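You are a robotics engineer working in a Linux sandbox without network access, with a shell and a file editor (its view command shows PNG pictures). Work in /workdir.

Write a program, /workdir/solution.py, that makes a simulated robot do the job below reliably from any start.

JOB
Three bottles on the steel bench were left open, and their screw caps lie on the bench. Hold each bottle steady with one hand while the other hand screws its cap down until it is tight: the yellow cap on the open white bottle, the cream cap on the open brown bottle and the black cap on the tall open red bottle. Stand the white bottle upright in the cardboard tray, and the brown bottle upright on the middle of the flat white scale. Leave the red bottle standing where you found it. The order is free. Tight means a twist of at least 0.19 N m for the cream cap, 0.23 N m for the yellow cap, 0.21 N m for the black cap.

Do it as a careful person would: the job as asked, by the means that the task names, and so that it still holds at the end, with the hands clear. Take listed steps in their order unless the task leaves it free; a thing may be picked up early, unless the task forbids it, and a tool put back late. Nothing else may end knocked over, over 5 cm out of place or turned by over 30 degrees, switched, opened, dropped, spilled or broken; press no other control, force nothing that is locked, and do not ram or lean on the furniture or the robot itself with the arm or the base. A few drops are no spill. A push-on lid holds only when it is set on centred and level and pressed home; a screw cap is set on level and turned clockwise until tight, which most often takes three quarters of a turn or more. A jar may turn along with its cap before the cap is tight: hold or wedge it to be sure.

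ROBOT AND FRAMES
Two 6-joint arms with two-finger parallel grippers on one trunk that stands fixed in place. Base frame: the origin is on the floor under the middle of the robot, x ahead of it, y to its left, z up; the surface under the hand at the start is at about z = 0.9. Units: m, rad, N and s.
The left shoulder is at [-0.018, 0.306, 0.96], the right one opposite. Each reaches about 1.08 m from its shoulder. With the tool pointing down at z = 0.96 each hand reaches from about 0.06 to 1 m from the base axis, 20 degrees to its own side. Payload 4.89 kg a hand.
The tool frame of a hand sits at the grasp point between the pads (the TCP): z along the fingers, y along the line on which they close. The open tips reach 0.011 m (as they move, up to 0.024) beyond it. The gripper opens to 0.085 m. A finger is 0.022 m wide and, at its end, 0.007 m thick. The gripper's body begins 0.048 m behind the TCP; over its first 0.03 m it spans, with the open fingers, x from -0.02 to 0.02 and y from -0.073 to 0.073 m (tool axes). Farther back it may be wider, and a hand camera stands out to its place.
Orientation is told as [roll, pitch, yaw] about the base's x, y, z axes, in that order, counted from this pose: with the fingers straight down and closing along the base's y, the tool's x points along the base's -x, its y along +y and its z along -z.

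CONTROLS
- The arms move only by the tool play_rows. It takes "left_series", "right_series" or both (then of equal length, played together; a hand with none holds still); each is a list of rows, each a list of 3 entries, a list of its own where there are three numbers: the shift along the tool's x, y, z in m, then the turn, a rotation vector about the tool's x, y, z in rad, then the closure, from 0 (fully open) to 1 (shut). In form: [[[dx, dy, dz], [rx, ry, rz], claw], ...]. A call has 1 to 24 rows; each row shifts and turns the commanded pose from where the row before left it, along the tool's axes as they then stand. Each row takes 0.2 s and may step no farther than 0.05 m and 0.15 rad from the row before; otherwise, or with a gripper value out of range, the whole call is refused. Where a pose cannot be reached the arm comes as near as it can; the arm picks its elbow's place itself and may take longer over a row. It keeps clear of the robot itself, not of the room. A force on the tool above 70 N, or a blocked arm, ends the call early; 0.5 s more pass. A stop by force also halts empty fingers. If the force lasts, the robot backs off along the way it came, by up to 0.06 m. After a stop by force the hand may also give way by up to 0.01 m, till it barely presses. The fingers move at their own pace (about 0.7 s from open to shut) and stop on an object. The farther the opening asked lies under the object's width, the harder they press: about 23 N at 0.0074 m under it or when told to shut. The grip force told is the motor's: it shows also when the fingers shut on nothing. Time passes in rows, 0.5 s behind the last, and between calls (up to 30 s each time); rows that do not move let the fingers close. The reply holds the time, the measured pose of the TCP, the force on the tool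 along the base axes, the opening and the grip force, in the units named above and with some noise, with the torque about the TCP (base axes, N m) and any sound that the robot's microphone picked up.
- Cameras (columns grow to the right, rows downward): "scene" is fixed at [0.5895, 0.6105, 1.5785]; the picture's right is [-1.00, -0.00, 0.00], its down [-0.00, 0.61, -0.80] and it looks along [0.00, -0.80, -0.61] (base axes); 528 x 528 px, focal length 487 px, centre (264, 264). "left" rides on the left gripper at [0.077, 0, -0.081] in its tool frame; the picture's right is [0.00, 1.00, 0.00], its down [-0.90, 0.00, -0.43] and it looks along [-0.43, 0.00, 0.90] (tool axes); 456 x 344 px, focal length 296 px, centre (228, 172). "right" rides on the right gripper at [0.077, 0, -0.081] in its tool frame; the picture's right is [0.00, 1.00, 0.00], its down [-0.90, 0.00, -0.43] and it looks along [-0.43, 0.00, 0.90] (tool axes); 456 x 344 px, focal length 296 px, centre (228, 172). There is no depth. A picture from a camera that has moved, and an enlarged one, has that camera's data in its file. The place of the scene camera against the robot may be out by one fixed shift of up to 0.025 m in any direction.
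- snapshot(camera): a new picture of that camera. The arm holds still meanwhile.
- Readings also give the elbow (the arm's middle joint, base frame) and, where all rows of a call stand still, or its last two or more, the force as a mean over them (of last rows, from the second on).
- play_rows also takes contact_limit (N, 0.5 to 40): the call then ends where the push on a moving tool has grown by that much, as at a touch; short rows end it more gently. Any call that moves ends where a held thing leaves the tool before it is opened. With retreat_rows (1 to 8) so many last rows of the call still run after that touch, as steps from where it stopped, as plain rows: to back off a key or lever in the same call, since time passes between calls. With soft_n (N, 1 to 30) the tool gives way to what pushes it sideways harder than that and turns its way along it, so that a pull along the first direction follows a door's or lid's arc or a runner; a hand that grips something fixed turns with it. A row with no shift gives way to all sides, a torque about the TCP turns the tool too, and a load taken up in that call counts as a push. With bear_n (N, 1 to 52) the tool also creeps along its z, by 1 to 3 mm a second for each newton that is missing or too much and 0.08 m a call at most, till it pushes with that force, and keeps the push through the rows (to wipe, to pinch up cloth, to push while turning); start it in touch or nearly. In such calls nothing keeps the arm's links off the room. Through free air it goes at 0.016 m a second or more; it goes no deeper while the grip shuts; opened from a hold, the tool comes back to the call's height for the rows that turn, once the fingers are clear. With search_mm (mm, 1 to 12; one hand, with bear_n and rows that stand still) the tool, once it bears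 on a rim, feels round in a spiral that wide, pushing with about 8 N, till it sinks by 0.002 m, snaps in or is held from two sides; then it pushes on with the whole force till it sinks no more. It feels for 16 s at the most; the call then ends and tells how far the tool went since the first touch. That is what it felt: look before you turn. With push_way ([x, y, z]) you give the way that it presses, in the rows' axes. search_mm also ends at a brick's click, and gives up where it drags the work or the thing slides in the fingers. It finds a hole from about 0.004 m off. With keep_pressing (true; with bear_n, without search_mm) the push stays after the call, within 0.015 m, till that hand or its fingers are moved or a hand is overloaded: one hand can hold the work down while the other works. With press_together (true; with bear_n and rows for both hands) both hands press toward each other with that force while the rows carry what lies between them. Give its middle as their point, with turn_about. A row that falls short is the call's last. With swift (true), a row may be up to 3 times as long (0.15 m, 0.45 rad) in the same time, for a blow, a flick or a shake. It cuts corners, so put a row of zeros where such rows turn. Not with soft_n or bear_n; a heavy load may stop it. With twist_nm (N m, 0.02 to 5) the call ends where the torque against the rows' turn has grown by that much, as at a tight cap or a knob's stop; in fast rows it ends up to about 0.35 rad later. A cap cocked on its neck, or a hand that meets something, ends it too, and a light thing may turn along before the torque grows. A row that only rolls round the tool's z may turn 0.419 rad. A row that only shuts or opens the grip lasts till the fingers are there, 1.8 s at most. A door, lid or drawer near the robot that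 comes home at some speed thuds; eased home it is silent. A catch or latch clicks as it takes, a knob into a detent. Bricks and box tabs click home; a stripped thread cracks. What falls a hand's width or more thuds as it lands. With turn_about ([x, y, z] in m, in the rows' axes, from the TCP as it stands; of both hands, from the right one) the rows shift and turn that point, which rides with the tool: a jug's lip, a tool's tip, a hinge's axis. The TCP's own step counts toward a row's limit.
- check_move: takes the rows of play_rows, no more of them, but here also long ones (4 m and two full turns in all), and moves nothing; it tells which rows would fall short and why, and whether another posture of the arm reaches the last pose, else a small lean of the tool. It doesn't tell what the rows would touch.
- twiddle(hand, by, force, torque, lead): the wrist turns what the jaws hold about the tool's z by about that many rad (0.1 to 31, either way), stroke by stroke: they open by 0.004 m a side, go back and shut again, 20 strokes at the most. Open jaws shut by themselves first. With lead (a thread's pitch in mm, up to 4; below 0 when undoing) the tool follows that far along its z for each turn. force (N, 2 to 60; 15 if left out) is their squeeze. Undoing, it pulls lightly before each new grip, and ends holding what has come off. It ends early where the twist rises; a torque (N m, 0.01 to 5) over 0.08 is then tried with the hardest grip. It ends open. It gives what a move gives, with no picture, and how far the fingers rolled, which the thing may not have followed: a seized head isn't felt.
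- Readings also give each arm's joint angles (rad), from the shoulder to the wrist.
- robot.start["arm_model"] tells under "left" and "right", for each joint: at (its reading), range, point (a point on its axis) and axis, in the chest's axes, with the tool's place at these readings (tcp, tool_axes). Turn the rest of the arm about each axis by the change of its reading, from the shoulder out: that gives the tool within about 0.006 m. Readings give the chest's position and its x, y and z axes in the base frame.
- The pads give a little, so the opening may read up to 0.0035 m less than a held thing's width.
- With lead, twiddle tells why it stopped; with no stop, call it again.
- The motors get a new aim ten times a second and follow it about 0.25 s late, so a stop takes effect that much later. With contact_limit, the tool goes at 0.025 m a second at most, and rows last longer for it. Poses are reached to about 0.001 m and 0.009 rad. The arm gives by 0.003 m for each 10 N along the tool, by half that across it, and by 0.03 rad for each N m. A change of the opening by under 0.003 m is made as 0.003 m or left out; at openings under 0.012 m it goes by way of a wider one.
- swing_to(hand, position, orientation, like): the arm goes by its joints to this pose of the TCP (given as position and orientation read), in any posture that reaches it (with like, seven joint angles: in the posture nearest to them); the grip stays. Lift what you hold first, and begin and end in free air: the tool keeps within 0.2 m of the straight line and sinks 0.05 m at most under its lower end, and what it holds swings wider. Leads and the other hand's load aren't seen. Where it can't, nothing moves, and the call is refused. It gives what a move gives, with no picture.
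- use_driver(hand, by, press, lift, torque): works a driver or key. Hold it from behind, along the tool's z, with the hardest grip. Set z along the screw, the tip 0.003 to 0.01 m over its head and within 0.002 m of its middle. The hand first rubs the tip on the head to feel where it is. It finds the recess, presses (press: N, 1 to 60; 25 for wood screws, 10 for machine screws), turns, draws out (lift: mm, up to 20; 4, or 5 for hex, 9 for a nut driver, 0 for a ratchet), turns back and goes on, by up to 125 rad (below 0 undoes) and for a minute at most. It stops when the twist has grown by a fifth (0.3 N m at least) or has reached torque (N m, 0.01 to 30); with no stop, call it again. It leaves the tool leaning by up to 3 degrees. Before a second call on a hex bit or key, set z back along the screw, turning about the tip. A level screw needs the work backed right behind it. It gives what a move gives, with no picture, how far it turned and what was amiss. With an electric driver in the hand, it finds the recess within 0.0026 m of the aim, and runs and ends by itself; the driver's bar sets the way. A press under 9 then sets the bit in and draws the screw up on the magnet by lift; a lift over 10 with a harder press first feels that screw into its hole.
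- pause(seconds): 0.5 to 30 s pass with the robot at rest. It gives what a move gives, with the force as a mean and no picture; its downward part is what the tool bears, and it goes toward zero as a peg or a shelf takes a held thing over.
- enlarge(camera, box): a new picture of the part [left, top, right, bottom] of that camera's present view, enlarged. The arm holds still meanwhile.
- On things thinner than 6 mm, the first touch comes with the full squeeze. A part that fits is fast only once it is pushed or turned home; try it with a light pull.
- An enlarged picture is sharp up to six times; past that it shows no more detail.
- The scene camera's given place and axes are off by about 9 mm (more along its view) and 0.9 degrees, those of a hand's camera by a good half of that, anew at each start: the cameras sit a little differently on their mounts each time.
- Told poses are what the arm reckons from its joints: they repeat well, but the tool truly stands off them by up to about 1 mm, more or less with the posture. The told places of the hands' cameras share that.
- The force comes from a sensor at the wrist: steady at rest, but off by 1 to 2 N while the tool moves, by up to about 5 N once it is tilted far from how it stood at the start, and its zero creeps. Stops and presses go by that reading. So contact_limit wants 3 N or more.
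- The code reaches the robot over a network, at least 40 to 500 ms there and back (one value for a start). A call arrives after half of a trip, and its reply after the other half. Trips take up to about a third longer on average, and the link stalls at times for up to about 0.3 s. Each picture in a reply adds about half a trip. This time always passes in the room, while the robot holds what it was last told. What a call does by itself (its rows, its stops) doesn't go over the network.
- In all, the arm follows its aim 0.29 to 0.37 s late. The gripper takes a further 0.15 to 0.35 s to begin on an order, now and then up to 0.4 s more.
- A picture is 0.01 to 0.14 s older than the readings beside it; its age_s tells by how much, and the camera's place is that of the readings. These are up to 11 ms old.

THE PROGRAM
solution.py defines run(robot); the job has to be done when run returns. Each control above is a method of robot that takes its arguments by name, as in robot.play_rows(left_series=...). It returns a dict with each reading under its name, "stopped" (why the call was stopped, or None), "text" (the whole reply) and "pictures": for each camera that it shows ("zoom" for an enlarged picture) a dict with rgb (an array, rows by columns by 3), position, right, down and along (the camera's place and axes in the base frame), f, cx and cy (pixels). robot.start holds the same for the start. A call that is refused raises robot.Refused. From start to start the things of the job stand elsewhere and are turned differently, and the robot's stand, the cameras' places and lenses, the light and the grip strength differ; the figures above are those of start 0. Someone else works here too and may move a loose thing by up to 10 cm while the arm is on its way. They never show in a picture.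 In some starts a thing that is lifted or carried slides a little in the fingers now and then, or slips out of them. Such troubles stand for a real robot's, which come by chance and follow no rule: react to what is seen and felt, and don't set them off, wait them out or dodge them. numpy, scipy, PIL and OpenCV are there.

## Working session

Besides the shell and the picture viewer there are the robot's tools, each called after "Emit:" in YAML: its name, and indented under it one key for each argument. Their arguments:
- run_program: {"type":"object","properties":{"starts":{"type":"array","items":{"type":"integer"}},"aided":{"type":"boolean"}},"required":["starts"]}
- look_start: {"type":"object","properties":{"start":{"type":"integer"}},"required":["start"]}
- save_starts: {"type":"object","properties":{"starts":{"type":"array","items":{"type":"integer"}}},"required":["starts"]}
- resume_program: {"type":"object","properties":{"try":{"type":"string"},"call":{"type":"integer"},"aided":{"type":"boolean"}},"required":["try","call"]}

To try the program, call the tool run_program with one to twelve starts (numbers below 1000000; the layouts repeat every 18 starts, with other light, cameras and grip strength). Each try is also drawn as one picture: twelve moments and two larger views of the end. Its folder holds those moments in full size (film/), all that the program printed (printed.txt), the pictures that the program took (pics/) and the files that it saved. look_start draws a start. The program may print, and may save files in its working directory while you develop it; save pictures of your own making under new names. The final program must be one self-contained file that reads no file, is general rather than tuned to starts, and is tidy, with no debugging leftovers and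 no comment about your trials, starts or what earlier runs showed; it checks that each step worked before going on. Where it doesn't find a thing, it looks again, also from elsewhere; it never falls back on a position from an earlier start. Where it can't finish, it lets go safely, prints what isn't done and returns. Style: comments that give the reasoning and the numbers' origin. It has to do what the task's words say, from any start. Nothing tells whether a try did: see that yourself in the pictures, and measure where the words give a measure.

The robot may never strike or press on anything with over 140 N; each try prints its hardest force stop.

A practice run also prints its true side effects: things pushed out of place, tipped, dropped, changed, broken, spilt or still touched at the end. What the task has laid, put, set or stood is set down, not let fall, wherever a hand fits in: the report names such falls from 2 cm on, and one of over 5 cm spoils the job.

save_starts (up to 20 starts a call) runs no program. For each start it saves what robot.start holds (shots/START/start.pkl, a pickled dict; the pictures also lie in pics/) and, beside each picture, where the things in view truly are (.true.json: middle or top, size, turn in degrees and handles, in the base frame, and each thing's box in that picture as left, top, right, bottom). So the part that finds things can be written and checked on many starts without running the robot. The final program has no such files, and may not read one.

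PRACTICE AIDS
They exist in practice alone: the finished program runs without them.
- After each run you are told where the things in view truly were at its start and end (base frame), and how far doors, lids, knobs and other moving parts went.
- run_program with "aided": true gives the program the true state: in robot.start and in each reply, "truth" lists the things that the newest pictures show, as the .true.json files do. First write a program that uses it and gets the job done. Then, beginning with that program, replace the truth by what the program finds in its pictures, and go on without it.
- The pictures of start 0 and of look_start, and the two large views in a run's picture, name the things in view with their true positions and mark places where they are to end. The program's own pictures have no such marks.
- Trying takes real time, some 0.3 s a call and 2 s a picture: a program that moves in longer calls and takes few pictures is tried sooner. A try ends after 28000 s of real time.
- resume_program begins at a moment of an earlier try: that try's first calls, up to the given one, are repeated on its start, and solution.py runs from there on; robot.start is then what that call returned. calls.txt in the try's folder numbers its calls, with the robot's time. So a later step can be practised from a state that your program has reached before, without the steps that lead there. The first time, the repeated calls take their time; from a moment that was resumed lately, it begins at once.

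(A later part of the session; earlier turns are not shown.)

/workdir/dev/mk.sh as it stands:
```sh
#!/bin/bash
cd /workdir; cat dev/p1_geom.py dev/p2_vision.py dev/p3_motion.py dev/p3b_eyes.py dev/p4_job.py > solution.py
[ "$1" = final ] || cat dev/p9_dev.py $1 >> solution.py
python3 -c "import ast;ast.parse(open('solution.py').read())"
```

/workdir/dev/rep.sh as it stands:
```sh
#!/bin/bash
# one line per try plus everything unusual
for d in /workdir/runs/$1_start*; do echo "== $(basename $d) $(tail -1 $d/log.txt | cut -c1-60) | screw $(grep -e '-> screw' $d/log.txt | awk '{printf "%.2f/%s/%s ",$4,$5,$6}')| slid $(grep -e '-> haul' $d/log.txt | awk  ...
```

Emit:
run_program:
  starts: [132,133,134,135,136,137,138,139,140,141,142,143]

```text
start 132: the program ran to its end; ended at 388 s after 198 calls; force stops 0; side effects: none; picture: runs/023_start132/film.png
truly, at the start (base frame, m): fabric whitener bottle middle [0.638, 0.301, 0.998], turned -85.0 degrees; pine disinfectant bottle middle [0.638, 0.055, 0.992], turned -71.0 degrees; red floor cleaner bottle middle [0.625, -0.212, 1.033], turned 101.0 degrees; display tray top [0.836, 0.174, 0.904], turned -2.0 degrees; kitchen scale pan top [0.825, -0.11, 0.918], turned -90.0 degrees; black cap middle [0.48, -0.18, 0.914], turned -90.0 degrees
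truly, at the end (base frame, m): fabric whitener bottle middle [0.84, 0.176, 1.002], turned -84.0 degrees; pine disinfectant bottle middle [0.825, -0.108, 1.01], turned -77.0 degrees; red floor cleaner bottle middle [0.628, -0.212, 1.033], turned 101.0 degrees; display tray top [0.836, 0.174, 0.904], turned -2.0 degrees; kitchen scale pan top [0.825, -0.11, 0.918], turned -90.0 degrees; black cap middle [0.628, -0.212, 1.156], turned -4.0 degrees
truly, parts that move: kitchen scale tare button slides from 0 (shut) to 2 (open) mm: -0 at the start, -0 to -0 on the way, -0 at the end

start 133: the program ran to its end; ended at 388 s after 206 calls; force stops 0; side effects: none; picture: runs/023_start133/film.png
truly, at the start (base frame, m): fabric whitener bottle middle [0.695, 0.066, 0.998], turned 98.0 degrees; pine disinfectant bottle middle [0.692, -0.064, 0.992], turned -64.0 degrees; red floor cleaner bottle middle [0.644, -0.329, 1.033], turned -2.0 degrees; display tray top [0.902, 0.117, 0.904], turned 59.0 degrees; kitchen scale pan top [0.878, -0.176, 0.918], turned -90.0 degrees; yellow cap middle [0.5, 0.14, 0.911], turned -90.0 degrees; cream cap middle [0.5, -0.08, 0.909], turned -90.0 degrees; black cap middle [0.48, -0.28, 0.914], turned -90.0 degrees
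truly, at the end (base frame, m): fabric whitener bottle middle [0.902, 0.119, 1.002], turned 105.0 degrees; pine disinfectant bottle middle [0.878, -0.174, 1.01], turned -65.0 degrees; red floor cleaner bottle middle [0.644, -0.328, 1.033], turned -2.0 degrees; display tray top [0.902, 0.117, 0.904], turned 59.0 degrees; kitchen scale pan top [0.878, -0.176, 0.918], turned -90.0 degrees; black cap middle [0.644, -0.328, 1.156], turned -15.0 degrees
truly, parts that move: kitchen scale tare button slides from 0 (shut) to 2 (open) mm: -0 at the start, -0 to -0 on the way, -0 at the end; price checker switch turns from 8 (shut) to -8 (open) degrees: -8 at the start, -8 to -8 on the way, -8 at the end; printer power switch turns from 8 (shut) to -8 (open) degrees: 8 at the start, 8 to 8 on the way, 8 at the end

start 134: the program ran to its end; ended at 432 s after 202 calls; force stops 0; side effects: none; picture: runs/023_start134/film.png
truly, at the start (base frame, m): fabric whitener bottle middle [0.631, 0.061, 0.998], turned 51.0 degrees; pine disinfectant bottle middle [0.645, -0.1, 0.992], turned 156.0 degrees; red floor cleaner bottle middle [0.705, -0.289, 1.033], turned 116.0 degrees; display tray top [0.91, 0.051, 0.904], turned -140.0 degrees; kitchen scale pan top [0.912, -0.26, 0.918], turned -90.0 degrees; yellow cap middle [0.5, 0.09, 0.911], turned -90.0 degrees; cream cap middle [0.5, -0.13, 0.909], turned -90.0 degrees
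truly, at the end (base frame, m): fabric whitener bottle middle [0.911, 0.047, 1.002], turned 96.0 degrees; pine disinfectant bottle middle [0.913, -0.264, 1.01], turned 160.0 degrees; red floor cleaner bottle middle [0.705, -0.289, 1.033], turned 116.0 degrees; black cap middle [0.705, -0.289, 1.156], turned -17.0 degrees
truly, parts that move: kitchen scale tare button slides from 0 (shut) to 2 (open) mm: -0 at the start, -0 to -0 on the way, -0 at the end; price checker switch turns from 8 (shut) to -8 (open) degrees: -8 at the start, -8 to -8 on the way, -8 at the end

start 135: the program ran to its end; ended at 423 s after 224 calls; force stops 0; side effects: none; picture: runs/023_start135/film.png
truly, at the start (base frame, m): fabric whitener bottle middle [0.64, 0.334, 0.998], turned 150.0 degrees; pine disinfectant bottle middle [0.658, 0.12, 0.992], turned 38.0 degrees; red floor cleaner bottle middle [0.586, -0.18, 1.033], turned 0.0 degrees; display tray top [0.886, 0.159, 0.904], turned -109.0 degrees; kitchen scale pan top [0.824, -0.11, 0.918], turned -90.0 degrees; black cap middle [0.48, -0.18, 0.914], turned -90.0 degrees; yellow cap middle [0.5, 0.24, 0.911], turned -90.0 degrees
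truly, at the end (base frame, m): fabric whitener bottle middle [0.883, 0.157, 1.002], turned 132.0 degrees; pine disinfectant bottle middle [0.815, -0.105, 1.01], turned 31.0 degrees; red floor cleaner bottle middle [0.586, -0.18, 1.033], turned 0.0 degrees; kitchen scale pan top [0.824, -0.11, 0.918], turned -90.0 degrees; black cap middle [0.586, -0.18, 1.156], turned 29.0 degrees
truly, parts that move: kitchen scale tare button slides from 0 (shut) to 2 (open) mm: -0 at the start, -0 to -0 on the way, -0 at the end; price checker switch turns from 8 (shut) to -8 (open) degrees: -8 at the start, -8 to -8 on the way, -8 at the end

start 136: the program ran to its end; ended at 419 s after 232 calls; force stops 0; side effects: none; picture: runs/023_start136/film.png
truly, at the start (base frame, m): fabric whitener bottle middle [0.692, 0.173, 0.998], turned 162.0 degrees; pine disinfectant bottle middle [0.622, 0.02, 0.992], turned -90.0 degrees; red floor cleaner bottle middle [0.622, -0.18, 1.033], turned 0.0 degrees; display tray top [0.94, 0.18, 0.904], turned -43.0 degrees; kitchen scale pan top [0.86, -0.11, 0.918], turned -90.0 degrees; yellow cap middle [0.55, 0.24, 0.911], turned -90.0 degrees; black cap middle [0.53, -0.18, 0.914], turned -90.0 degrees; cream cap middle [0.55, 0.02, 0.909], turned -90.0 degrees
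truly, at the end (base frame, m): fabric whitener bottle middle [0.941, 0.177, 1.002], turned -173.0 degrees; pine disinfectant bottle middle [0.856, -0.11, 1.01], turned -91.0 degrees; red floor cleaner bottle middle [0.622, -0.18, 1.033], turned 0.0 degrees; display tray top [0.94, 0.18, 0.904], turned -43.0 degrees; kitchen scale pan top [0.86, -0.11, 0.918], turned -90.0 degrees; black cap middle [0.622, -0.18, 1.156], turned -61.0 degrees
truly, parts that move: kitchen scale tare button slides from 0 (shut) to 2 (open) mm: -0 at the start, -0 to -0 on the way, -0 at the end; price checker switch turns from 8 (shut) to -8 (open) degrees: -8 at the start, -8 to -8 on the way, -8 at the end

start 137: the program ran to its end; ended at 489 s after 212 calls; force stops 0; side effects: none; picture: runs/023_start137/film.png
truly, at the start (base frame, m): fabric whitener bottle middle [0.74, 0.17, 0.998], turned -90.0 degrees; pine disinfectant bottle middle [0.74, -0.03, 0.992], turned -90.0 degrees; red floor cleaner bottle middle [0.74, -0.23, 1.033], turned 0.0 degrees; display tray top [0.96, 0.1, 0.904], turned 0.0 degrees; kitchen scale pan top [0.978, -0.16, 0.918], turned -90.0 degrees; yellow cap middle [0.6, 0.19, 0.911], turned -90.0 degrees
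truly, at the end (base frame, m): fabric whitener bottle middle [0.958, 0.095, 1.002], turned -83.0 degrees; pine disinfectant bottle middle [0.976, -0.162, 1.01], turned -112.0 degrees; red floor cleaner bottle middle [0.741, -0.23, 1.033], turned 0.0 degrees; display tray top [0.96, 0.1, 0.904], turned 0.0 degrees; kitchen scale pan top [0.978, -0.16, 0.918], turned -90.0 degrees; black cap middle [0.741, -0.23, 1.156], turned 2.0 degrees
truly, parts that move: kitchen scale tare button slides from 0 (shut) to 2 (open) mm: -0 at the start, -0 to -0 on the way, -0 at the end; price checker switch turns from 8 (shut) to -8 (open) degrees: -8 at the start, -8 to -8 on the way, -8 at the end

start 138: the program ran to its end; ended at 411 s after 203 calls; force stops 0; side effects: none; picture: runs/023_start138/film.png
truly, at the start (base frame, m): fabric whitener bottle middle [0.697, 0.158, 0.998], turned -54.0 degrees; pine disinfectant bottle middle [0.678, -0.15, 0.992], turned 50.0 degrees; red floor cleaner bottle middle [0.677, -0.358, 1.033], turned -71.0 degrees; display tray top [0.953, 0.033, 0.904], turned 163.0 degrees; kitchen scale pan top [0.985, -0.26, 0.918], turned -90.0 degrees; black cap middle [0.53, -0.33, 0.914], turned -90.0 degrees; cream cap middle [0.55, -0.13, 0.909], turned -90.0 degrees; yellow cap middle [0.55, 0.09, 0.911], turned -90.0 degrees
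truly, at the end (base frame, m): fabric whitener bottle middle [0.957, 0.032, 1.002], turned -39.0 degrees; pine disinfectant bottle middle [0.985, -0.265, 1.01], turned 48.0 degrees; red floor cleaner bottle middle [0.675, -0.359, 1.033], turned -72.0 degrees; display tray top [0.953, 0.033, 0.904], turned 163.0 degrees; kitchen scale pan top [0.985, -0.26, 0.918], turned -90.0 degrees; black cap middle [0.675, -0.359, 1.156], turned -20.0 degrees
truly, parts that move: kitchen scale tare button slides from 0 (shut) to 2 (open) mm: -0 at the start, -0 to -0 on the way, -0 at the end; price checker switch turns from 8 (shut) to -8 (open) degrees: -8 at the start, -8 to -8 on the way, -8 at the end

start 139: the program ran to its end; ended at 482 s after 233 calls; force stops 0; side effects: none; picture: runs/023_start139/film.png
truly, at the start (base frame, m): fabric whitener bottle middle [0.727, 0.099, 0.998], turned 64.0 degrees; pine disinfectant bottle middle [0.674, -0.03, 0.992], turned -90.0 degrees; red floor cleaner bottle middle [0.674, -0.23, 1.033], turned 0.0 degrees; display tray top [0.943, 0.198, 0.904], turned 42.0 degrees; kitchen scale pan top [0.912, -0.16, 0.918], turned -90.0 degrees; black cap middle [0.58, -0.23, 0.914], turned -90.0 degrees; yellow cap middle [0.6, 0.19, 0.911], turned -90.0 degrees; cream cap middle [0.6, -0.03, 0.909], turned -90.0 degrees
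truly, at the end (base frame, m): fabric whitener bottle middle [0.945, 0.193, 1.002], turned 123.0 degrees; pine disinfectant bottle middle [0.905, -0.159, 1.01], turned -88.0 degrees; red floor cleaner bottle middle [0.674, -0.231, 1.033], turned 0.0 degrees; kitchen scale pan top [0.912, -0.16, 0.918], turned -90.0 degrees; black cap middle [0.674, -0.231, 1.156], turned -9.0 degrees
truly, parts that move: kitchen scale tare button slides from 0 (shut) to 2 (open) mm: -0 at the start, -0 to -0 on the way, -0 at the end; price checker switch turns from 8 (shut) to -8 (open) degrees: -8 at the start, -8 to -8 on the way, -8 at the end

start 140: the program ran to its end; ended at 487 s after 252 calls; force stops 0; side effects: none; picture: runs/023_start140/film.png
truly, at the start (base frame, m): fabric whitener bottle middle [0.739, 0.049, 0.998], turned -46.0 degrees; pine disinfectant bottle middle [0.735, -0.184, 0.992], turned -41.0 degrees; red floor cleaner bottle middle [0.692, -0.28, 1.033], turned 0.0 degrees; display tray top [0.972, 0.069, 0.904], turned 119.0 degrees; kitchen scale pan top [0.93, -0.21, 0.918], turned -90.0 degrees; yellow cap middle [0.6, 0.14, 0.911], turned -90.0 degrees
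truly, at the end (base frame, m): fabric whitener bottle middle [0.972, 0.07, 1.002], turned -33.0 degrees; pine disinfectant bottle middle [0.934, -0.213, 1.01], turned -14.0 degrees; red floor cleaner bottle middle [0.692, -0.28, 1.033], turned 0.0 degrees; kitchen scale pan top [0.93, -0.21, 0.918], turned -90.0 degrees; black cap middle [0.692, -0.28, 1.156], turned 10.0 degrees
truly, parts that move: kitchen scale tare button slides from 0 (shut) to 2 (open) mm: -0 at the start, -0 to -0 on the way, -0 at the end
Looking again, since the cream cap has left the fingers.

start 141: the program ran to its end; ended at 436 s after 219 calls; force stops 0; side effects: none; picture: runs/023_start141/film.png
truly, at the start (base frame, m): fabric whitener bottle middle [0.68, -0.012, 0.998], turned -76.0 degrees; pine disinfectant bottle middle [0.691, -0.127, 0.992], turned 142.0 degrees; red floor cleaner bottle middle [0.643, -0.33, 1.033], turned 0.0 degrees; display tray top [0.958, -0.023, 0.904], turned -53.0 degrees; kitchen scale pan top [0.881, -0.26, 0.918], turned -90.0 degrees; yellow cap middle [0.55, 0.09, 0.911], turned -90.0 degrees
truly, at the end (base frame, m): fabric whitener bottle middle [0.957, -0.021, 1.002], turned -51.0 degrees; pine disinfectant bottle middle [0.88, -0.261, 1.01], turned 141.0 degrees; red floor cleaner bottle middle [0.643, -0.33, 1.033], turned 0.0 degrees; display tray top [0.958, -0.023, 0.904], turned -53.0 degrees; black cap middle [0.643, -0.33, 1.156], turned -19.0 degrees
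truly, parts that move: kitchen scale tare button slides from 0 (shut) to 2 (open) mm: -0 at the start, -0 to -0 on the way, -0 at the end; price checker switch turns from 8 (shut) to -8 (open) degrees: -8 at the start, -8 to -8 on the way, -8 at the end

start 142: the program ran to its end; ended at 530 s after 262 calls; force stops 0; side effects: none; picture: runs/023_start142/film.png
truly, at the start (base frame, m): fabric whitener bottle middle [0.579, 0.068, 0.998], turned 44.0 degrees; pine disinfectant bottle middle [0.591, -0.101, 0.992], turned 138.0 degrees; red floor cleaner bottle middle [0.542, -0.28, 1.033], turned 0.0 degrees; display tray top [0.795, 0.088, 0.904], turned -43.0 degrees; kitchen scale pan top [0.78, -0.21, 0.918], turned -90.0 degrees; yellow cap middle [0.45, 0.14, 0.911], turned -90.0 degrees; cream cap middle [0.45, -0.08, 0.909], turned -90.0 degrees; black cap middle [0.43, -0.28, 0.914], turned -90.0 degrees
truly, at the end (base frame, m): fabric whitener bottle middle [0.793, 0.086, 1.002], turned 61.0 degrees; pine disinfectant bottle middle [0.783, -0.211, 1.01], turned 124.0 degrees; red floor cleaner bottle middle [0.542, -0.28, 1.033], turned 0.0 degrees; display tray top [0.795, 0.088, 0.904], turned -43.0 degrees; kitchen scale pan top [0.78, -0.21, 0.918], turned -90.0 degrees; black cap middle [0.542, -0.28, 1.156], turned -30.0 degrees
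truly, parts that move: kitchen scale tare button slides from 0 (shut) to 2 (open) mm: -0 at the start, -0 to -0 on the way, -0 at the end; price checker switch turns from 8 (shut) to -8 (open) degrees: -8 at the start, -8 to -8 on the way, -8 at the end
Looking again, since the left hand fell short (stopped in row 7 (left hand): the held thing left the tool; the commanded pose is now the measured one).

start 143: the program ran to its end; ended at 453 s after 202 calls; force stops 0; side effects: none; picture: runs/023_start143/film.png
truly, at the start (base frame, m): fabric whitener bottle middle [0.592, 0.187, 0.998], turned 30.0 degrees; pine disinfectant bottle middle [0.628, 0.058, 0.992], turned 105.0 degrees; red floor cleaner bottle middle [0.653, -0.167, 1.033], turned 150.0 degrees; display tray top [0.866, 0.199, 0.904], turned 166.0 degrees; kitchen scale pan top [0.857, -0.11, 0.918], turned -90.0 degrees; black cap middle [0.43, -0.18, 0.914], turned -90.0 degrees; yellow cap middle [0.45, 0.24, 0.911], turned -90.0 degrees; cream cap middle [0.45, 0.02, 0.909], turned -90.0 degrees
truly, at the end (base frame, m): fabric whitener bottle middle [0.868, 0.198, 1.002], turned 33.0 degrees; pine disinfectant bottle middle [0.864, -0.113, 1.01], turned 97.0 degrees; red floor cleaner bottle middle [0.653, -0.167, 1.033], turned 149.0 degrees; kitchen scale pan top [0.857, -0.11, 0.918], turned -90.0 degrees; black cap middle [0.653, -0.167, 1.156], turned 10.0 degrees
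truly, parts that move: kitchen scale tare button slides from 0 (shut) to 2 (open) mm: -0 at the start, -0 to -0 on the way, -0 at the end; price checker switch turns from 8 (shut) to -8 (open) degrees: -8 at the start, -8 to -8 on the way, -8 at the end
```

```bash
cd /workdir; ls runs/023_start142 runs/023_start142/film; head -5 runs/023_start142/calls.txt; grep -n -i -E "stopp|left the|thud|crack|click" runs/023_start142/calls.txt | head -30; cat runs/023_start142/printed.txt; cat runs/023_start140/printed.txt
```

```text
runs/023_start142:
calls.txt
film
film.png
pics
printed.txt
solution.py

runs/023_start142/film:
00_0s.png
01_36s.png
02_62s.png
03_84s.png
04_115s.png
05_148s.png
06_191s.png
07_238s.png
08_297s.png
09_350s.png
10_434s.png
11_530s.png
1 0.8 s check_move
2 3.1 s play_rows
3 3.4 s snapshot
4 4.3 s check_move
5 6.5 s play_rows
Looking again, since the left hand fell short (stopped in row 7 (left hand): the held thing left the tool; the commanded pose is now the measured one).
Looking again, since the cream cap has left the fingers.
```

View /workdir/runs/023_start142/film.png

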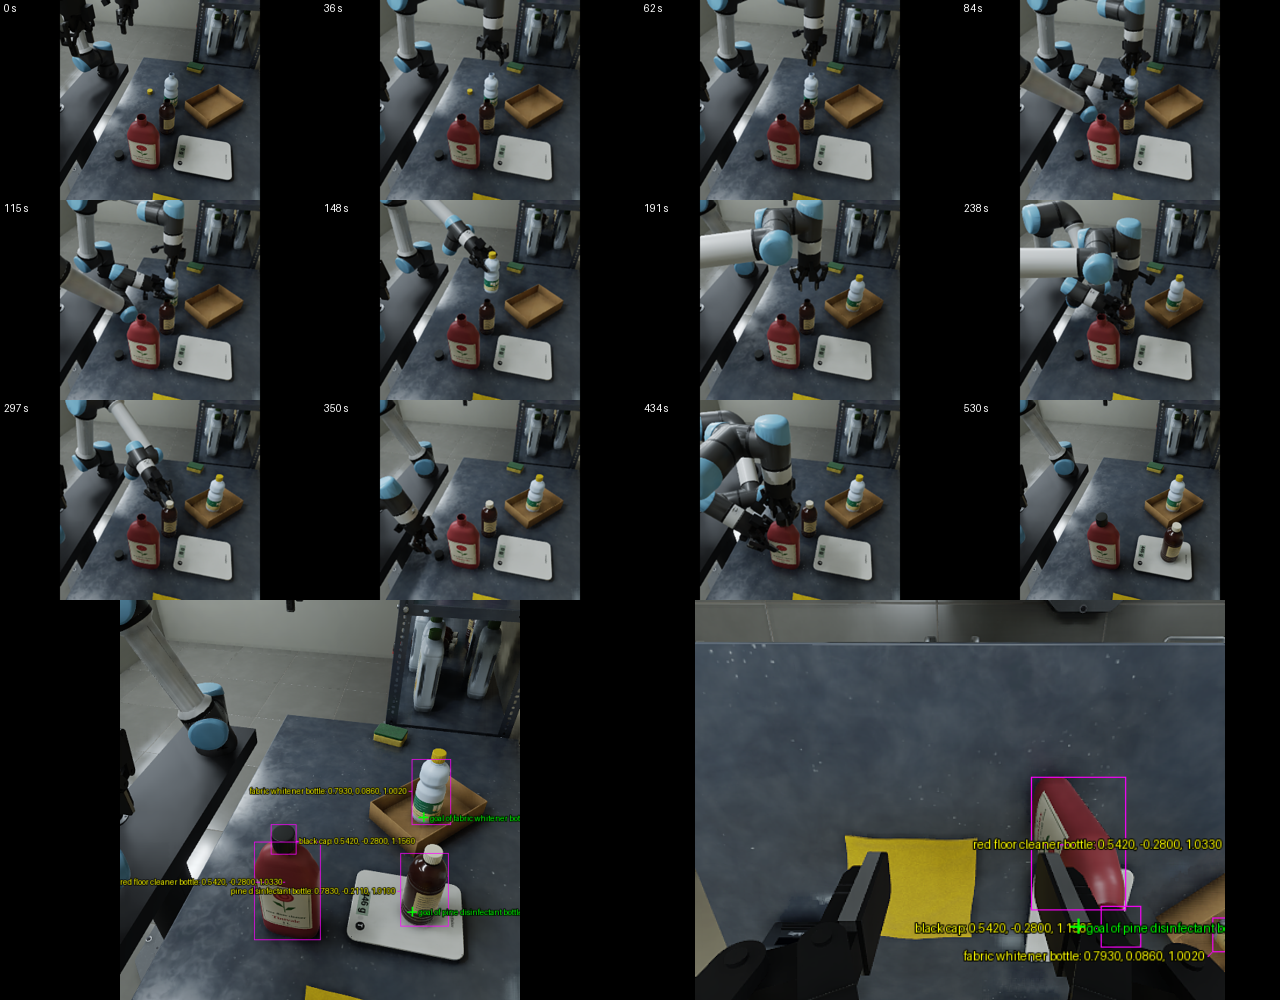

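```bash
cd /workdir; cat > dev/ends.py <<'E'
import sys,glob,cv2,numpy as np
ims=[]
for d in sorted(glob.glob(f'/workdir/runs/{sys.argv[1]}_start*')):
    f=sorted(glob.glob(d+'/film/*.png'))[-1]
    im=cv2.imread(f); im=cv2.resize(im,(528,528))[70:500,60:490]
    im=np.ascontiguousarray(im); cv2.putText(im,d.split('start')[-1],(5,25),0,0.9,(0,255,255),2); ims.append(im)
while len(ims)%4: ims.append(ims[0]*0)
cv2.imwrite('/workdir/dev/ends.png',np.vstack([np.hstack(ims[i:i+4]) for i in range(0,len(ims),4)]))
E
python3 dev/ends.py 023; ls runs/023_start140/pics | head -5; ls runs/023_start140/pics | wc -l
```

```text
000_left.json
000_left.png
000_right.json
000_right.png
000_scene.json
80
```

View /workdir/dev/ends.png

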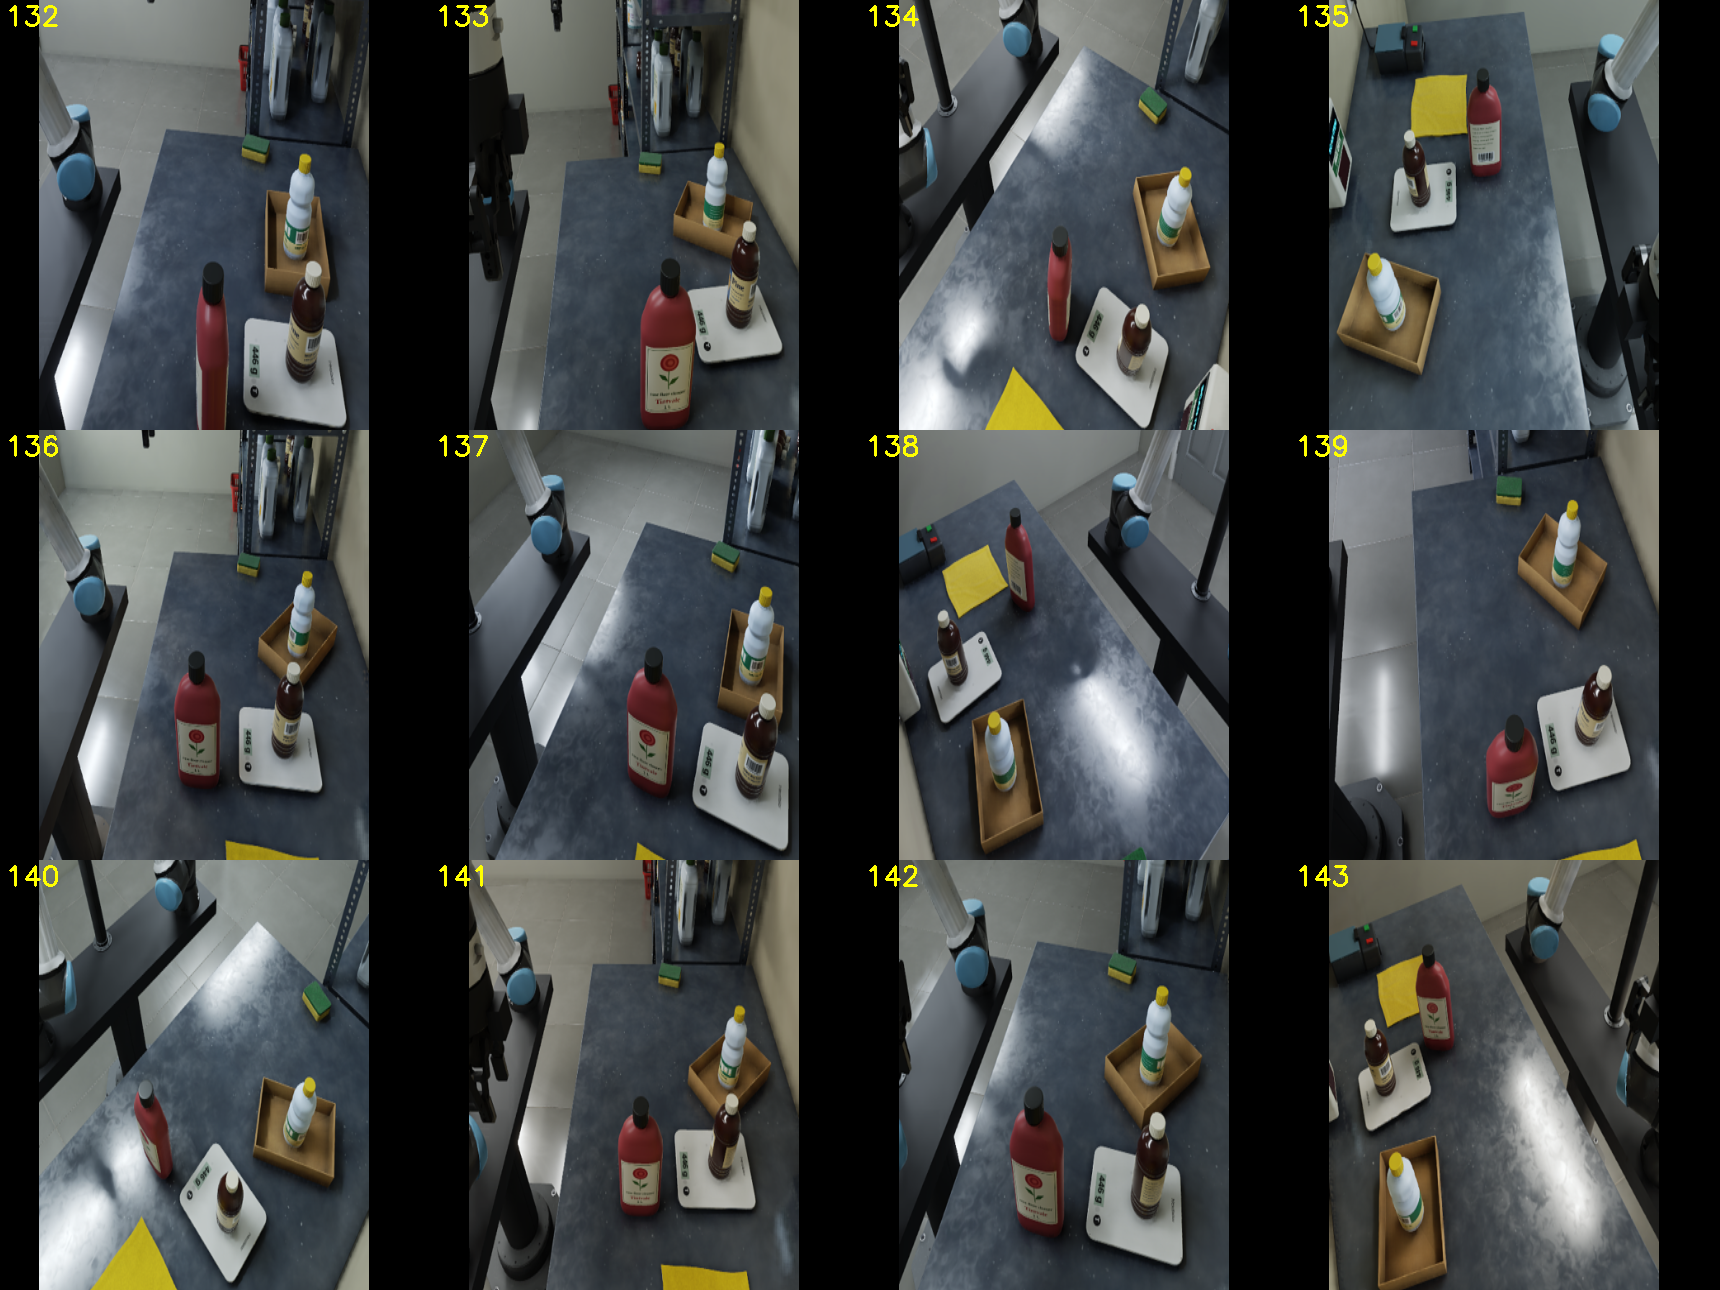

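```bash
cd /workdir; dev/mk.sh
```

```text
(no output)
```

Emit:
run_program:
  starts: [124,127,144,145,146,147,148,149,150,151,152,153]

```text
start 124: the program ran to its end; ended at 539 s after 263 calls; force stops 0; side effects: none; picture: runs/024_start124/film.png
truly, at the start (base frame, m): fabric whitener bottle middle [0.579, 0.068, 0.998], turned 44.0 degrees; pine disinfectant bottle middle [0.591, -0.101, 0.992], turned 138.0 degrees; red floor cleaner bottle middle [0.542, -0.28, 1.033], turned 0.0 degrees; display tray top [0.795, 0.088, 0.904], turned -43.0 degrees; kitchen scale pan top [0.78, -0.21, 0.918], turned -90.0 degrees; black cap middle [0.43, -0.28, 0.914], turned -90.0 degrees; yellow cap middle [0.45, 0.14, 0.911], turned -90.0 degrees; cream cap middle [0.45, -0.08, 0.909], turned -90.0 degrees; kitchen scale tare button middle [0.676, -0.265, 0.919], slid to -0.0 (shut 0.0, open 0.002)
truly, at the end (base frame, m): fabric whitener bottle middle [0.795, 0.081, 1.002], turned 39.0 degrees; pine disinfectant bottle middle [0.778, -0.209, 1.01], turned 146.0 degrees; red floor cleaner bottle middle [0.542, -0.28, 1.033], turned 0.0 degrees; kitchen scale pan top [0.78, -0.21, 0.918], turned -90.0 degrees; black cap middle [0.542, -0.28, 1.156], turned -45.0 degrees
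truly, parts that move: kitchen scale tare button slides from 0 (shut) to 2 (open) mm: -0 at the start, -0 to -0 on the way, -0 at the end; price checker switch turns from 8 (shut) to -8 (open) degrees: -8 at the start, -8 to -8 on the way, -8 at the end
Looking again, since the brown bottle has left the fingers.

start 127: the program ran to its end; ended at 426 s after 207 calls; force stops 0; side effects: none; picture: runs/024_start127/film.png
truly, at the start (base frame, m): fabric whitener bottle middle [0.679, 0.187, 0.998], turned 105.0 degrees; pine disinfectant bottle middle [0.722, -0.13, 0.992], turned -90.0 degrees; red floor cleaner bottle middle [0.694, -0.332, 1.033], turned 140.0 degrees; display tray top [0.88, 0.046, 0.904], turned -116.0 degrees; kitchen scale pan top [0.96, -0.26, 0.918], turned -90.0 degrees; black cap middle [0.53, -0.33, 0.914], turned -90.0 degrees; cream cap middle [0.55, -0.13, 0.909], turned -90.0 degrees
truly, at the end (base frame, m): fabric whitener bottle middle [0.879, 0.048, 1.002], turned 93.0 degrees; pine disinfectant bottle middle [0.956, -0.266, 1.01], turned -92.0 degrees; red floor cleaner bottle middle [0.693, -0.334, 1.033], turned 140.0 degrees; kitchen scale pan top [0.96, -0.26, 0.918], turned -90.0 degrees; black cap middle [0.693, -0.334, 1.156], turned -16.0 degrees
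truly, parts that move: kitchen scale tare button slides from 0 (shut) to 2 (open) mm: -0 at the start, -0 to -0 on the way, -0 at the end; price checker switch turns from 8 (shut) to -8 (open) degrees: -8 at the start, -8 to -8 on the way, -8 at the end

start 144: the program ran to its end; ended at 513 s after 234 calls; force stops 0; side effects: none; picture: runs/024_start144/film.png
truly, at the start (base frame, m): fabric whitener bottle middle [0.675, 0.013, 0.998], turned 55.0 degrees; pine disinfectant bottle middle [0.687, -0.186, 0.992], turned -127.0 degrees; red floor cleaner bottle middle [0.693, -0.373, 1.033], turned -14.0 degrees; display tray top [0.896, 0.031, 0.904], turned 139.0 degrees; kitchen scale pan top [0.895, -0.26, 0.918], turned -90.0 degrees; black cap middle [0.53, -0.33, 0.914], turned -90.0 degrees; yellow cap middle [0.55, 0.09, 0.911], turned -90.0 degrees; cream cap middle [0.55, -0.13, 0.909], turned -90.0 degrees
truly, at the end (base frame, m): fabric whitener bottle middle [0.894, 0.028, 1.002], turned 59.0 degrees; pine disinfectant bottle middle [0.893, -0.26, 1.01], turned -137.0 degrees; red floor cleaner bottle middle [0.693, -0.373, 1.033], turned -14.0 degrees; kitchen scale pan top [0.895, -0.26, 0.918], turned -90.0 degrees; black cap middle [0.693, -0.373, 1.156], turned -29.0 degrees
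truly, parts that move: kitchen scale tare button slides from 0 (shut) to 2 (open) mm: -0 at the start, -0 to -0 on the way, -0 at the end; price checker switch turns from 8 (shut) to -8 (open) degrees: -8 at the start, -8 to -8 on the way, -8 at the end; printer power switch turns from 8 (shut) to -8 (open) degrees: 8 at the start, 8 to 8 on the way, 8 at the end
Looking again, since the black cap has left the fingers.

start 145: the program ran to its end; ended at 402 s after 212 calls; force stops 0; side effects: none; picture: runs/024_start145/film.png
truly, at the start (base frame, m): fabric whitener bottle middle [0.679, 0.187, 0.998], turned 105.0 degrees; pine disinfectant bottle middle [0.722, -0.13, 0.992], turned -90.0 degrees; red floor cleaner bottle middle [0.694, -0.332, 1.033], turned 140.0 degrees; display tray top [0.88, 0.046, 0.904], turned -116.0 degrees; kitchen scale pan top [0.96, -0.26, 0.918], turned -90.0 degrees; black cap middle [0.53, -0.33, 0.914], turned -90.0 degrees; yellow cap middle [0.55, 0.09, 0.911], turned -90.0 degrees; cream cap middle [0.55, -0.13, 0.909], turned -90.0 degrees
truly, at the end (base frame, m): fabric whitener bottle middle [0.879, 0.048, 1.002], turned 97.0 degrees; pine disinfectant bottle middle [0.96, -0.263, 1.01], turned -92.0 degrees; red floor cleaner bottle middle [0.694, -0.332, 1.033], turned 139.0 degrees; display tray top [0.88, 0.046, 0.904], turned -116.0 degrees; black cap middle [0.694, -0.332, 1.156], turned -17.0 degrees
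truly, parts that move: kitchen scale tare button slides from 0 (shut) to 2 (open) mm: -0 at the start, -0 to -0 on the way, -0 at the end; price checker switch turns from 8 (shut) to -8 (open) degrees: -8 at the start, -8 to -8 on the way, -8 at the end

start 146: the program ran to its end; ended at 455 s after 221 calls; force stops 0; side effects: none; picture: runs/024_start146/film.png
truly, at the start (base frame, m): fabric whitener bottle middle [0.629, 0.095, 0.998], turned -157.0 degrees; pine disinfectant bottle middle [0.677, -0.11, 0.992], turned 108.0 degrees; red floor cleaner bottle middle [0.596, -0.33, 1.033], turned 0.0 degrees; display tray top [0.889, 0.045, 0.904], turned 75.0 degrees; kitchen scale pan top [0.834, -0.26, 0.918], turned -90.0 degrees; black cap middle [0.48, -0.33, 0.914], turned -90.0 degrees; yellow cap middle [0.5, 0.09, 0.911], turned -90.0 degrees; cream cap middle [0.5, -0.13, 0.909], turned -90.0 degrees
truly, at the end (base frame, m): fabric whitener bottle middle [0.888, 0.042, 1.002], turned -145.0 degrees; pine disinfectant bottle middle [0.832, -0.262, 1.01], turned 105.0 degrees; red floor cleaner bottle middle [0.596, -0.33, 1.033], turned 0.0 degrees; display tray top [0.889, 0.045, 0.904], turned 75.0 degrees; kitchen scale pan top [0.834, -0.26, 0.918], turned -90.0 degrees; black cap middle [0.596, -0.33, 1.156], turned -17.0 degrees
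truly, parts that move: kitchen scale tare button slides from 0 (shut) to 2 (open) mm: -0 at the start, -0 to -0 on the way, -0 at the end; price checker switch turns from 8 (shut) to -8 (open) degrees: -8 at the start, -8 to -8 on the way, -8 at the end

start 147: the program ran to its end; ended at 446 s after 237 calls; force stops 0; side effects: none; picture: runs/024_start147/film.png
truly, at the start (base frame, m): fabric whitener bottle middle [0.703, 0.061, 0.998], turned 10.0 degrees; pine disinfectant bottle middle [0.666, -0.048, 0.992], turned 67.0 degrees; red floor cleaner bottle middle [0.627, -0.193, 1.033], turned 37.0 degrees; display tray top [0.917, 0.196, 0.904], turned 132.0 degrees; kitchen scale pan top [0.913, -0.16, 0.918], turned -90.0 degrees; yellow cap middle [0.5, 0.19, 0.911], turned -90.0 degrees; cream cap middle [0.5, -0.03, 0.909], turned -90.0 degrees; black cap middle [0.48, -0.23, 0.914], turned -90.0 degrees
truly, at the end (base frame, m): fabric whitener bottle middle [0.915, 0.198, 1.002], turned 115.0 degrees; pine disinfectant bottle middle [0.916, -0.164, 1.01], turned 67.0 degrees; red floor cleaner bottle middle [0.628, -0.192, 1.033], turned 39.0 degrees; display tray top [0.917, 0.196, 0.904], turned 132.0 degrees; kitchen scale pan top [0.913, -0.16, 0.918], turned -90.0 degrees; black cap middle [0.628, -0.192, 1.156], turned -14.0 degrees
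truly, parts that move: kitchen scale tare button slides from 0 (shut) to 2 (open) mm: -0 at the start, -0 to -0 on the way, -0 at the end; price checker switch turns from 8 (shut) to -8 (open) degrees: -8 at the start, -8 to -8 on the way, -8 at the end

start 148: the program ran to its end; ended at 416 s after 201 calls; force stops 0; side effects: none; picture: runs/024_start148/film.png
truly, at the start (base frame, m): fabric whitener bottle middle [0.719, 0.145, 0.998], turned -110.0 degrees; pine disinfectant bottle middle [0.712, -0.037, 0.992], turned -77.0 degrees; red floor cleaner bottle middle [0.723, -0.257, 1.033], turned 15.0 degrees; display tray top [0.943, 0.11, 0.904], turned -154.0 degrees; kitchen scale pan top [0.928, -0.161, 0.918], turned -90.0 degrees; black cap middle [0.53, -0.28, 0.914], turned -90.0 degrees; cream cap middle [0.55, -0.08, 0.909], turned -90.0 degrees; yellow cap middle [0.55, 0.14, 0.911], turned -90.0 degrees
truly, at the end (base frame, m): fabric whitener bottle middle [0.943, 0.112, 1.002], turned -69.0 degrees; pine disinfectant bottle middle [0.926, -0.16, 1.01], turned -77.0 degrees; red floor cleaner bottle middle [0.723, -0.257, 1.033], turned 15.0 degrees; display tray top [0.943, 0.11, 0.904], turned -154.0 degrees; kitchen scale pan top [0.928, -0.161, 0.918], turned -90.0 degrees; black cap middle [0.723, -0.257, 1.156], turned -4.0 degrees
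truly, parts that move: top bench drawer slides from 0 (shut) to 400 (open) mm: 0 at the start, 0 to 0 on the way, 0 at the end; kitchen scale tare button slides from 0 (shut) to 2 (open) mm: -0 at the start, -0 to -0 on the way, -0 at the end; price checker switch turns from 8 (shut) to -8 (open) degrees: -8 at the start, -8 to -8 on the way, -8 at the end

start 149: the program ran to its end; ended at 473 s after 233 calls; force stops 0; side effects: none; picture: runs/024_start149/film.png
truly, at the start (base frame, m): fabric whitener bottle middle [0.643, 0.059, 0.998], turned 115.0 degrees; pine disinfectant bottle middle [0.569, -0.08, 0.992], turned -90.0 degrees; red floor cleaner bottle middle [0.569, -0.28, 1.033], turned 0.0 degrees; display tray top [0.86, 0.103, 0.904], turned 147.0 degrees; kitchen scale pan top [0.807, -0.21, 0.918], turned -90.0 degrees; black cap middle [0.48, -0.28, 0.914], turned -90.0 degrees; yellow cap middle [0.5, 0.14, 0.911], turned -90.0 degrees; cream cap middle [0.5, -0.08, 0.909], turned -90.0 degrees
truly, at the end (base frame, m): fabric whitener bottle middle [0.86, 0.107, 1.002], turned 143.0 degrees; pine disinfectant bottle middle [0.805, -0.218, 1.01], turned -89.0 degrees; red floor cleaner bottle middle [0.569, -0.281, 1.033], turned 0.0 degrees; display tray top [0.86, 0.103, 0.904], turned 147.0 degrees; kitchen scale pan top [0.807, -0.21, 0.918], turned -90.0 degrees; black cap middle [0.569, -0.281, 1.156], turned -89.0 degrees
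truly, parts that move: kitchen scale tare button slides from 0 (shut) to 2 (open) mm: -0 at the start, -0 to -0 on the way, -0 at the end

start 150: the program ran to its end; ended at 449 s after 216 calls; force stops 0; side effects: none; picture: runs/024_start150/film.png
truly, at the start (base frame, m): fabric whitener bottle middle [0.638, 0.301, 0.998], turned -85.0 degrees; pine disinfectant bottle middle [0.638, 0.055, 0.992], turned -71.0 degrees; red floor cleaner bottle middle [0.625, -0.212, 1.033], turned 101.0 degrees; display tray top [0.836, 0.174, 0.904], turned -2.0 degrees; kitchen scale pan top [0.825, -0.11, 0.918], turned -90.0 degrees; yellow cap middle [0.5, 0.24, 0.911], turned -90.0 degrees; black cap middle [0.48, -0.18, 0.914], turned -90.0 degrees
truly, at the end (base frame, m): fabric whitener bottle middle [0.839, 0.175, 1.002], turned -104.0 degrees; pine disinfectant bottle middle [0.82, -0.1, 1.01], turned -66.0 degrees; red floor cleaner bottle middle [0.624, -0.213, 1.033], turned 101.0 degrees; display tray top [0.836, 0.174, 0.904], turned -2.0 degrees
truly, parts that move: kitchen scale tare button slides from 0 (shut) to 2 (open) mm: -0 at the start, -0 to -0 on the way, -0 at the end; price checker switch turns from 8 (shut) to -8 (open) degrees: -8 at the start, -8 to -8 on the way, -8 at the end; left cupboard door turns from 0 (shut) to 100 (open) degrees: 0 at the start, 0 to 0 on the way, 0 at the end

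start 151: the program ran to its end; ended at 387 s after 203 calls; force stops 0; side effects: none; picture: runs/024_start151/film.png
truly, at the start (base frame, m): fabric whitener bottle middle [0.695, 0.066, 0.998], turned 98.0 degrees; pine disinfectant bottle middle [0.692, -0.064, 0.992], turned -64.0 degrees; red floor cleaner bottle middle [0.644, -0.329, 1.033], turned -2.0 degrees; display tray top [0.902, 0.117, 0.904], turned 59.0 degrees; kitchen scale pan top [0.878, -0.176, 0.918], turned -90.0 degrees; black cap middle [0.48, -0.28, 0.914], turned -90.0 degrees; yellow cap middle [0.5, 0.14, 0.911], turned -90.0 degrees; cream cap middle [0.5, -0.08, 0.909], turned -90.0 degrees
truly, at the end (base frame, m): fabric whitener bottle middle [0.907, 0.118, 1.002], turned 104.0 degrees; pine disinfectant bottle middle [0.874, -0.179, 1.01], turned -71.0 degrees; red floor cleaner bottle middle [0.644, -0.329, 1.033], turned -2.0 degrees; display tray top [0.902, 0.117, 0.904], turned 59.0 degrees; kitchen scale pan top [0.878, -0.176, 0.918], turned -90.0 degrees; black cap middle [0.644, -0.329, 1.156], turned -28.0 degrees
truly, parts that move: kitchen scale tare button slides from 0 (shut) to 2 (open) mm: -0 at the start, -0 to -0 on the way, -0 at the end; price checker switch turns from 8 (shut) to -8 (open) degrees: -8 at the start, -8 to -8 on the way, -8 at the end; printer power switch turns from 8 (shut) to -8 (open) degrees: 8 at the start, 8 to 8 on the way, 8 at the end

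start 152: the program ran to its end; ended at 419 s after 205 calls; force stops 0; side effects: none; picture: runs/024_start152/film.png
truly, at the start (base frame, m): fabric whitener bottle middle [0.631, 0.061, 0.998], turned 51.0 degrees; pine disinfectant bottle middle [0.645, -0.1, 0.992], turned 156.0 degrees; red floor cleaner bottle middle [0.705, -0.289, 1.033], turned 116.0 degrees; display tray top [0.91, 0.051, 0.904], turned -140.0 degrees; kitchen scale pan top [0.912, -0.26, 0.918], turned -90.0 degrees; black cap middle [0.48, -0.33, 0.914], turned -90.0 degrees; cream cap middle [0.5, -0.13, 0.909], turned -90.0 degrees; yellow cap middle [0.5, 0.09, 0.911], turned -90.0 degrees
truly, at the end (base frame, m): fabric whitener bottle middle [0.909, 0.051, 1.002], turned 97.0 degrees; pine disinfectant bottle middle [0.917, -0.264, 1.01], turned 161.0 degrees; red floor cleaner bottle middle [0.705, -0.289, 1.033], turned 116.0 degrees; black cap middle [0.705, -0.289, 1.156], turned -13.0 degrees
truly, parts that move: kitchen scale tare button slides from 0 (shut) to 2 (open) mm: -0 at the start, -0 to -0 on the way, -0 at the end; price checker switch turns from 8 (shut) to -8 (open) degrees: -8 at the start, -8 to -8 on the way, -8 at the end

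start 153: the program ran to its end; ended at 469 s after 224 calls; force stops 0; side effects: none; picture: runs/024_start153/film.png
truly, at the start (base frame, m): fabric whitener bottle middle [0.64, 0.334, 0.998], turned 150.0 degrees; pine disinfectant bottle middle [0.658, 0.12, 0.992], turned 38.0 degrees; red floor cleaner bottle middle [0.586, -0.18, 1.033], turned 0.0 degrees; display tray top [0.886, 0.159, 0.904], turned -109.0 degrees; kitchen scale pan top [0.824, -0.11, 0.918], turned -90.0 degrees; yellow cap middle [0.5, 0.24, 0.911], turned -90.0 degrees; black cap middle [0.48, -0.18, 0.914], turned -90.0 degrees; cream cap middle [0.5, 0.02, 0.909], turned -90.0 degrees
truly, at the end (base frame, m): fabric whitener bottle middle [0.888, 0.16, 1.002], turned 127.0 degrees; pine disinfectant bottle middle [0.822, -0.112, 1.01], turned 37.0 degrees; red floor cleaner bottle middle [0.586, -0.18, 1.033], turned 0.0 degrees; display tray top [0.886, 0.159, 0.904], turned -109.0 degrees; kitchen scale pan top [0.824, -0.11, 0.918], turned -90.0 degrees; black cap middle [0.586, -0.18, 1.156], turned 28.0 degrees
truly, parts that move: kitchen scale tare button slides from 0 (shut) to 2 (open) mm: -0 at the start, -0 to -0 on the way, -0 at the end; top bench drawer slides from 0 (shut) to 400 (open) mm: 0 at the start, 0 to 0 on the way, 0 at the end; price checker switch turns from 8 (shut) to -8 (open) degrees: -8 at the start, -8 to -8 on the way, -8 at the end; left cupboard door turns from 0 (shut) to 100 (open) degrees: 0 at the start, 0 to 0 on the way, 0 at the end
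```

```bash
cd /workdir; dev/mk.sh final; dev/rep.sh 024
```

```text
== 024_start124  539.4 END cpu 97.782 calls 263 views 42 | screw 7.75/0.34/0.007 7.67/0.29/0.011 7.66/0.31/-0.001 | slid -0.308 37.792 0.602 1.092 | search 2
 294.5 ODD 138 left {}  7 (left hand): the held thing left the tool; the commanded pose is now the  [590.3, -96.9, 1075.5, -1.114, 0.965] w 0.051 F [-0.5, 0.4, 2.6] M 0.03 
 294.5 SETBACK in haul the brown bottle has left the fingers
 294.5 SETBACK in carry the brown bottle has left the fingers
 294.5 SETBACK in finish the brown bottle has left the fingers
== 024_start127  425.6 END cpu 62.447 calls 207 views 33 | screw 7.70/0.35/0.008 7.69/0.25/0.01 7.63/0.29/0.003 | slid 1.892 0.51 | search 2
== 024_start144  513.1 END cpu 72.614 calls 234 views 37 | screw 7.73/0.37/0.005 7.66/0.26/0.011 7.71/0.3/-0.003 | slid 2.592 7.892 -53.208 | search 1
 349.4 ODD 155 right {}  3 (right hand): the held thing left the tool; the commanded pose is now the [528.5, -329.7, 976.8, 0.077, 0.0] w 0.0 F [0.6, -0.4, -0.1] M 0.0 
 349.4 SETBACK in cap_bottle the black cap has left the fingers
 349.4 SETBACK in finish the black cap has left the fingers
== 024_start145  402.1 END cpu 61.849 calls 212 views 34 | screw 7.69/0.35/0.007 7.71/0.27/0.01 7.65/0.3/0.002 | slid 0.492 -0.09 | search 1
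== 024_start146  454.5 END cpu 63.35 calls 221 views 33 | screw 7.66/0.32/0.006 7.67/0.28/0.009 7.67/0.31/0.001 | slid -0.808 0.492 -0.101 | search 1
== 024_start147  446.4 END cpu 75.22 calls 237 views 37 | screw 7.70/0.34/0.01 7.66/0.26/0.01 7.68/0.3/0.001 | slid -0.008 -0.008 0.0 -0.205 | search 2
 284.5 BRING room 5.334
== 024_start148  415.4 END cpu 57.677 calls 201 views 33 | screw 7.62/0.33/0.007 7.65/0.25/0.009 7.64/0.27/0.001 | slid -0.289 0.492 | search 1
== 024_start149  472.8 END cpu 63.826 calls 233 views 34 | screw 7.65/0.31/0.008 7.72/0.26/0.011 7.66/0.31/0.001 | slid -0.308 -0.304 0.592 -0.017 | search 2
== 024_start150  448.5 END cpu 62.168 calls 216 views 34 | screw 7.61/0.31/0.008 7.70/0.29/0.01 7.72/0.33/0.004 | slid 1.111 0.211 | search 1
== 024_start151  386.9 END cpu 57.469 calls 203 views 32 | screw 7.71/0.31/0.006 7.70/0.27/0.014 7.73/0.32/-0.003 | slid 2.692 36.692 | search 0
== 024_start152  419.3 END cpu 64.618 calls 205 views 32 | screw 7.70/0.34/0.007 7.72/0.31/0.01 7.65/0.31/0.002 | slid -0.608 0.31 | search 1
== 024_start153  469.4 END cpu 63.851 calls 224 views 34 | screw 7.62/0.33/0.014 7.72/0.34/0.01 7.67/0.3/0.001 | slid -0.508 0.192 -0.198 | search 1
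```

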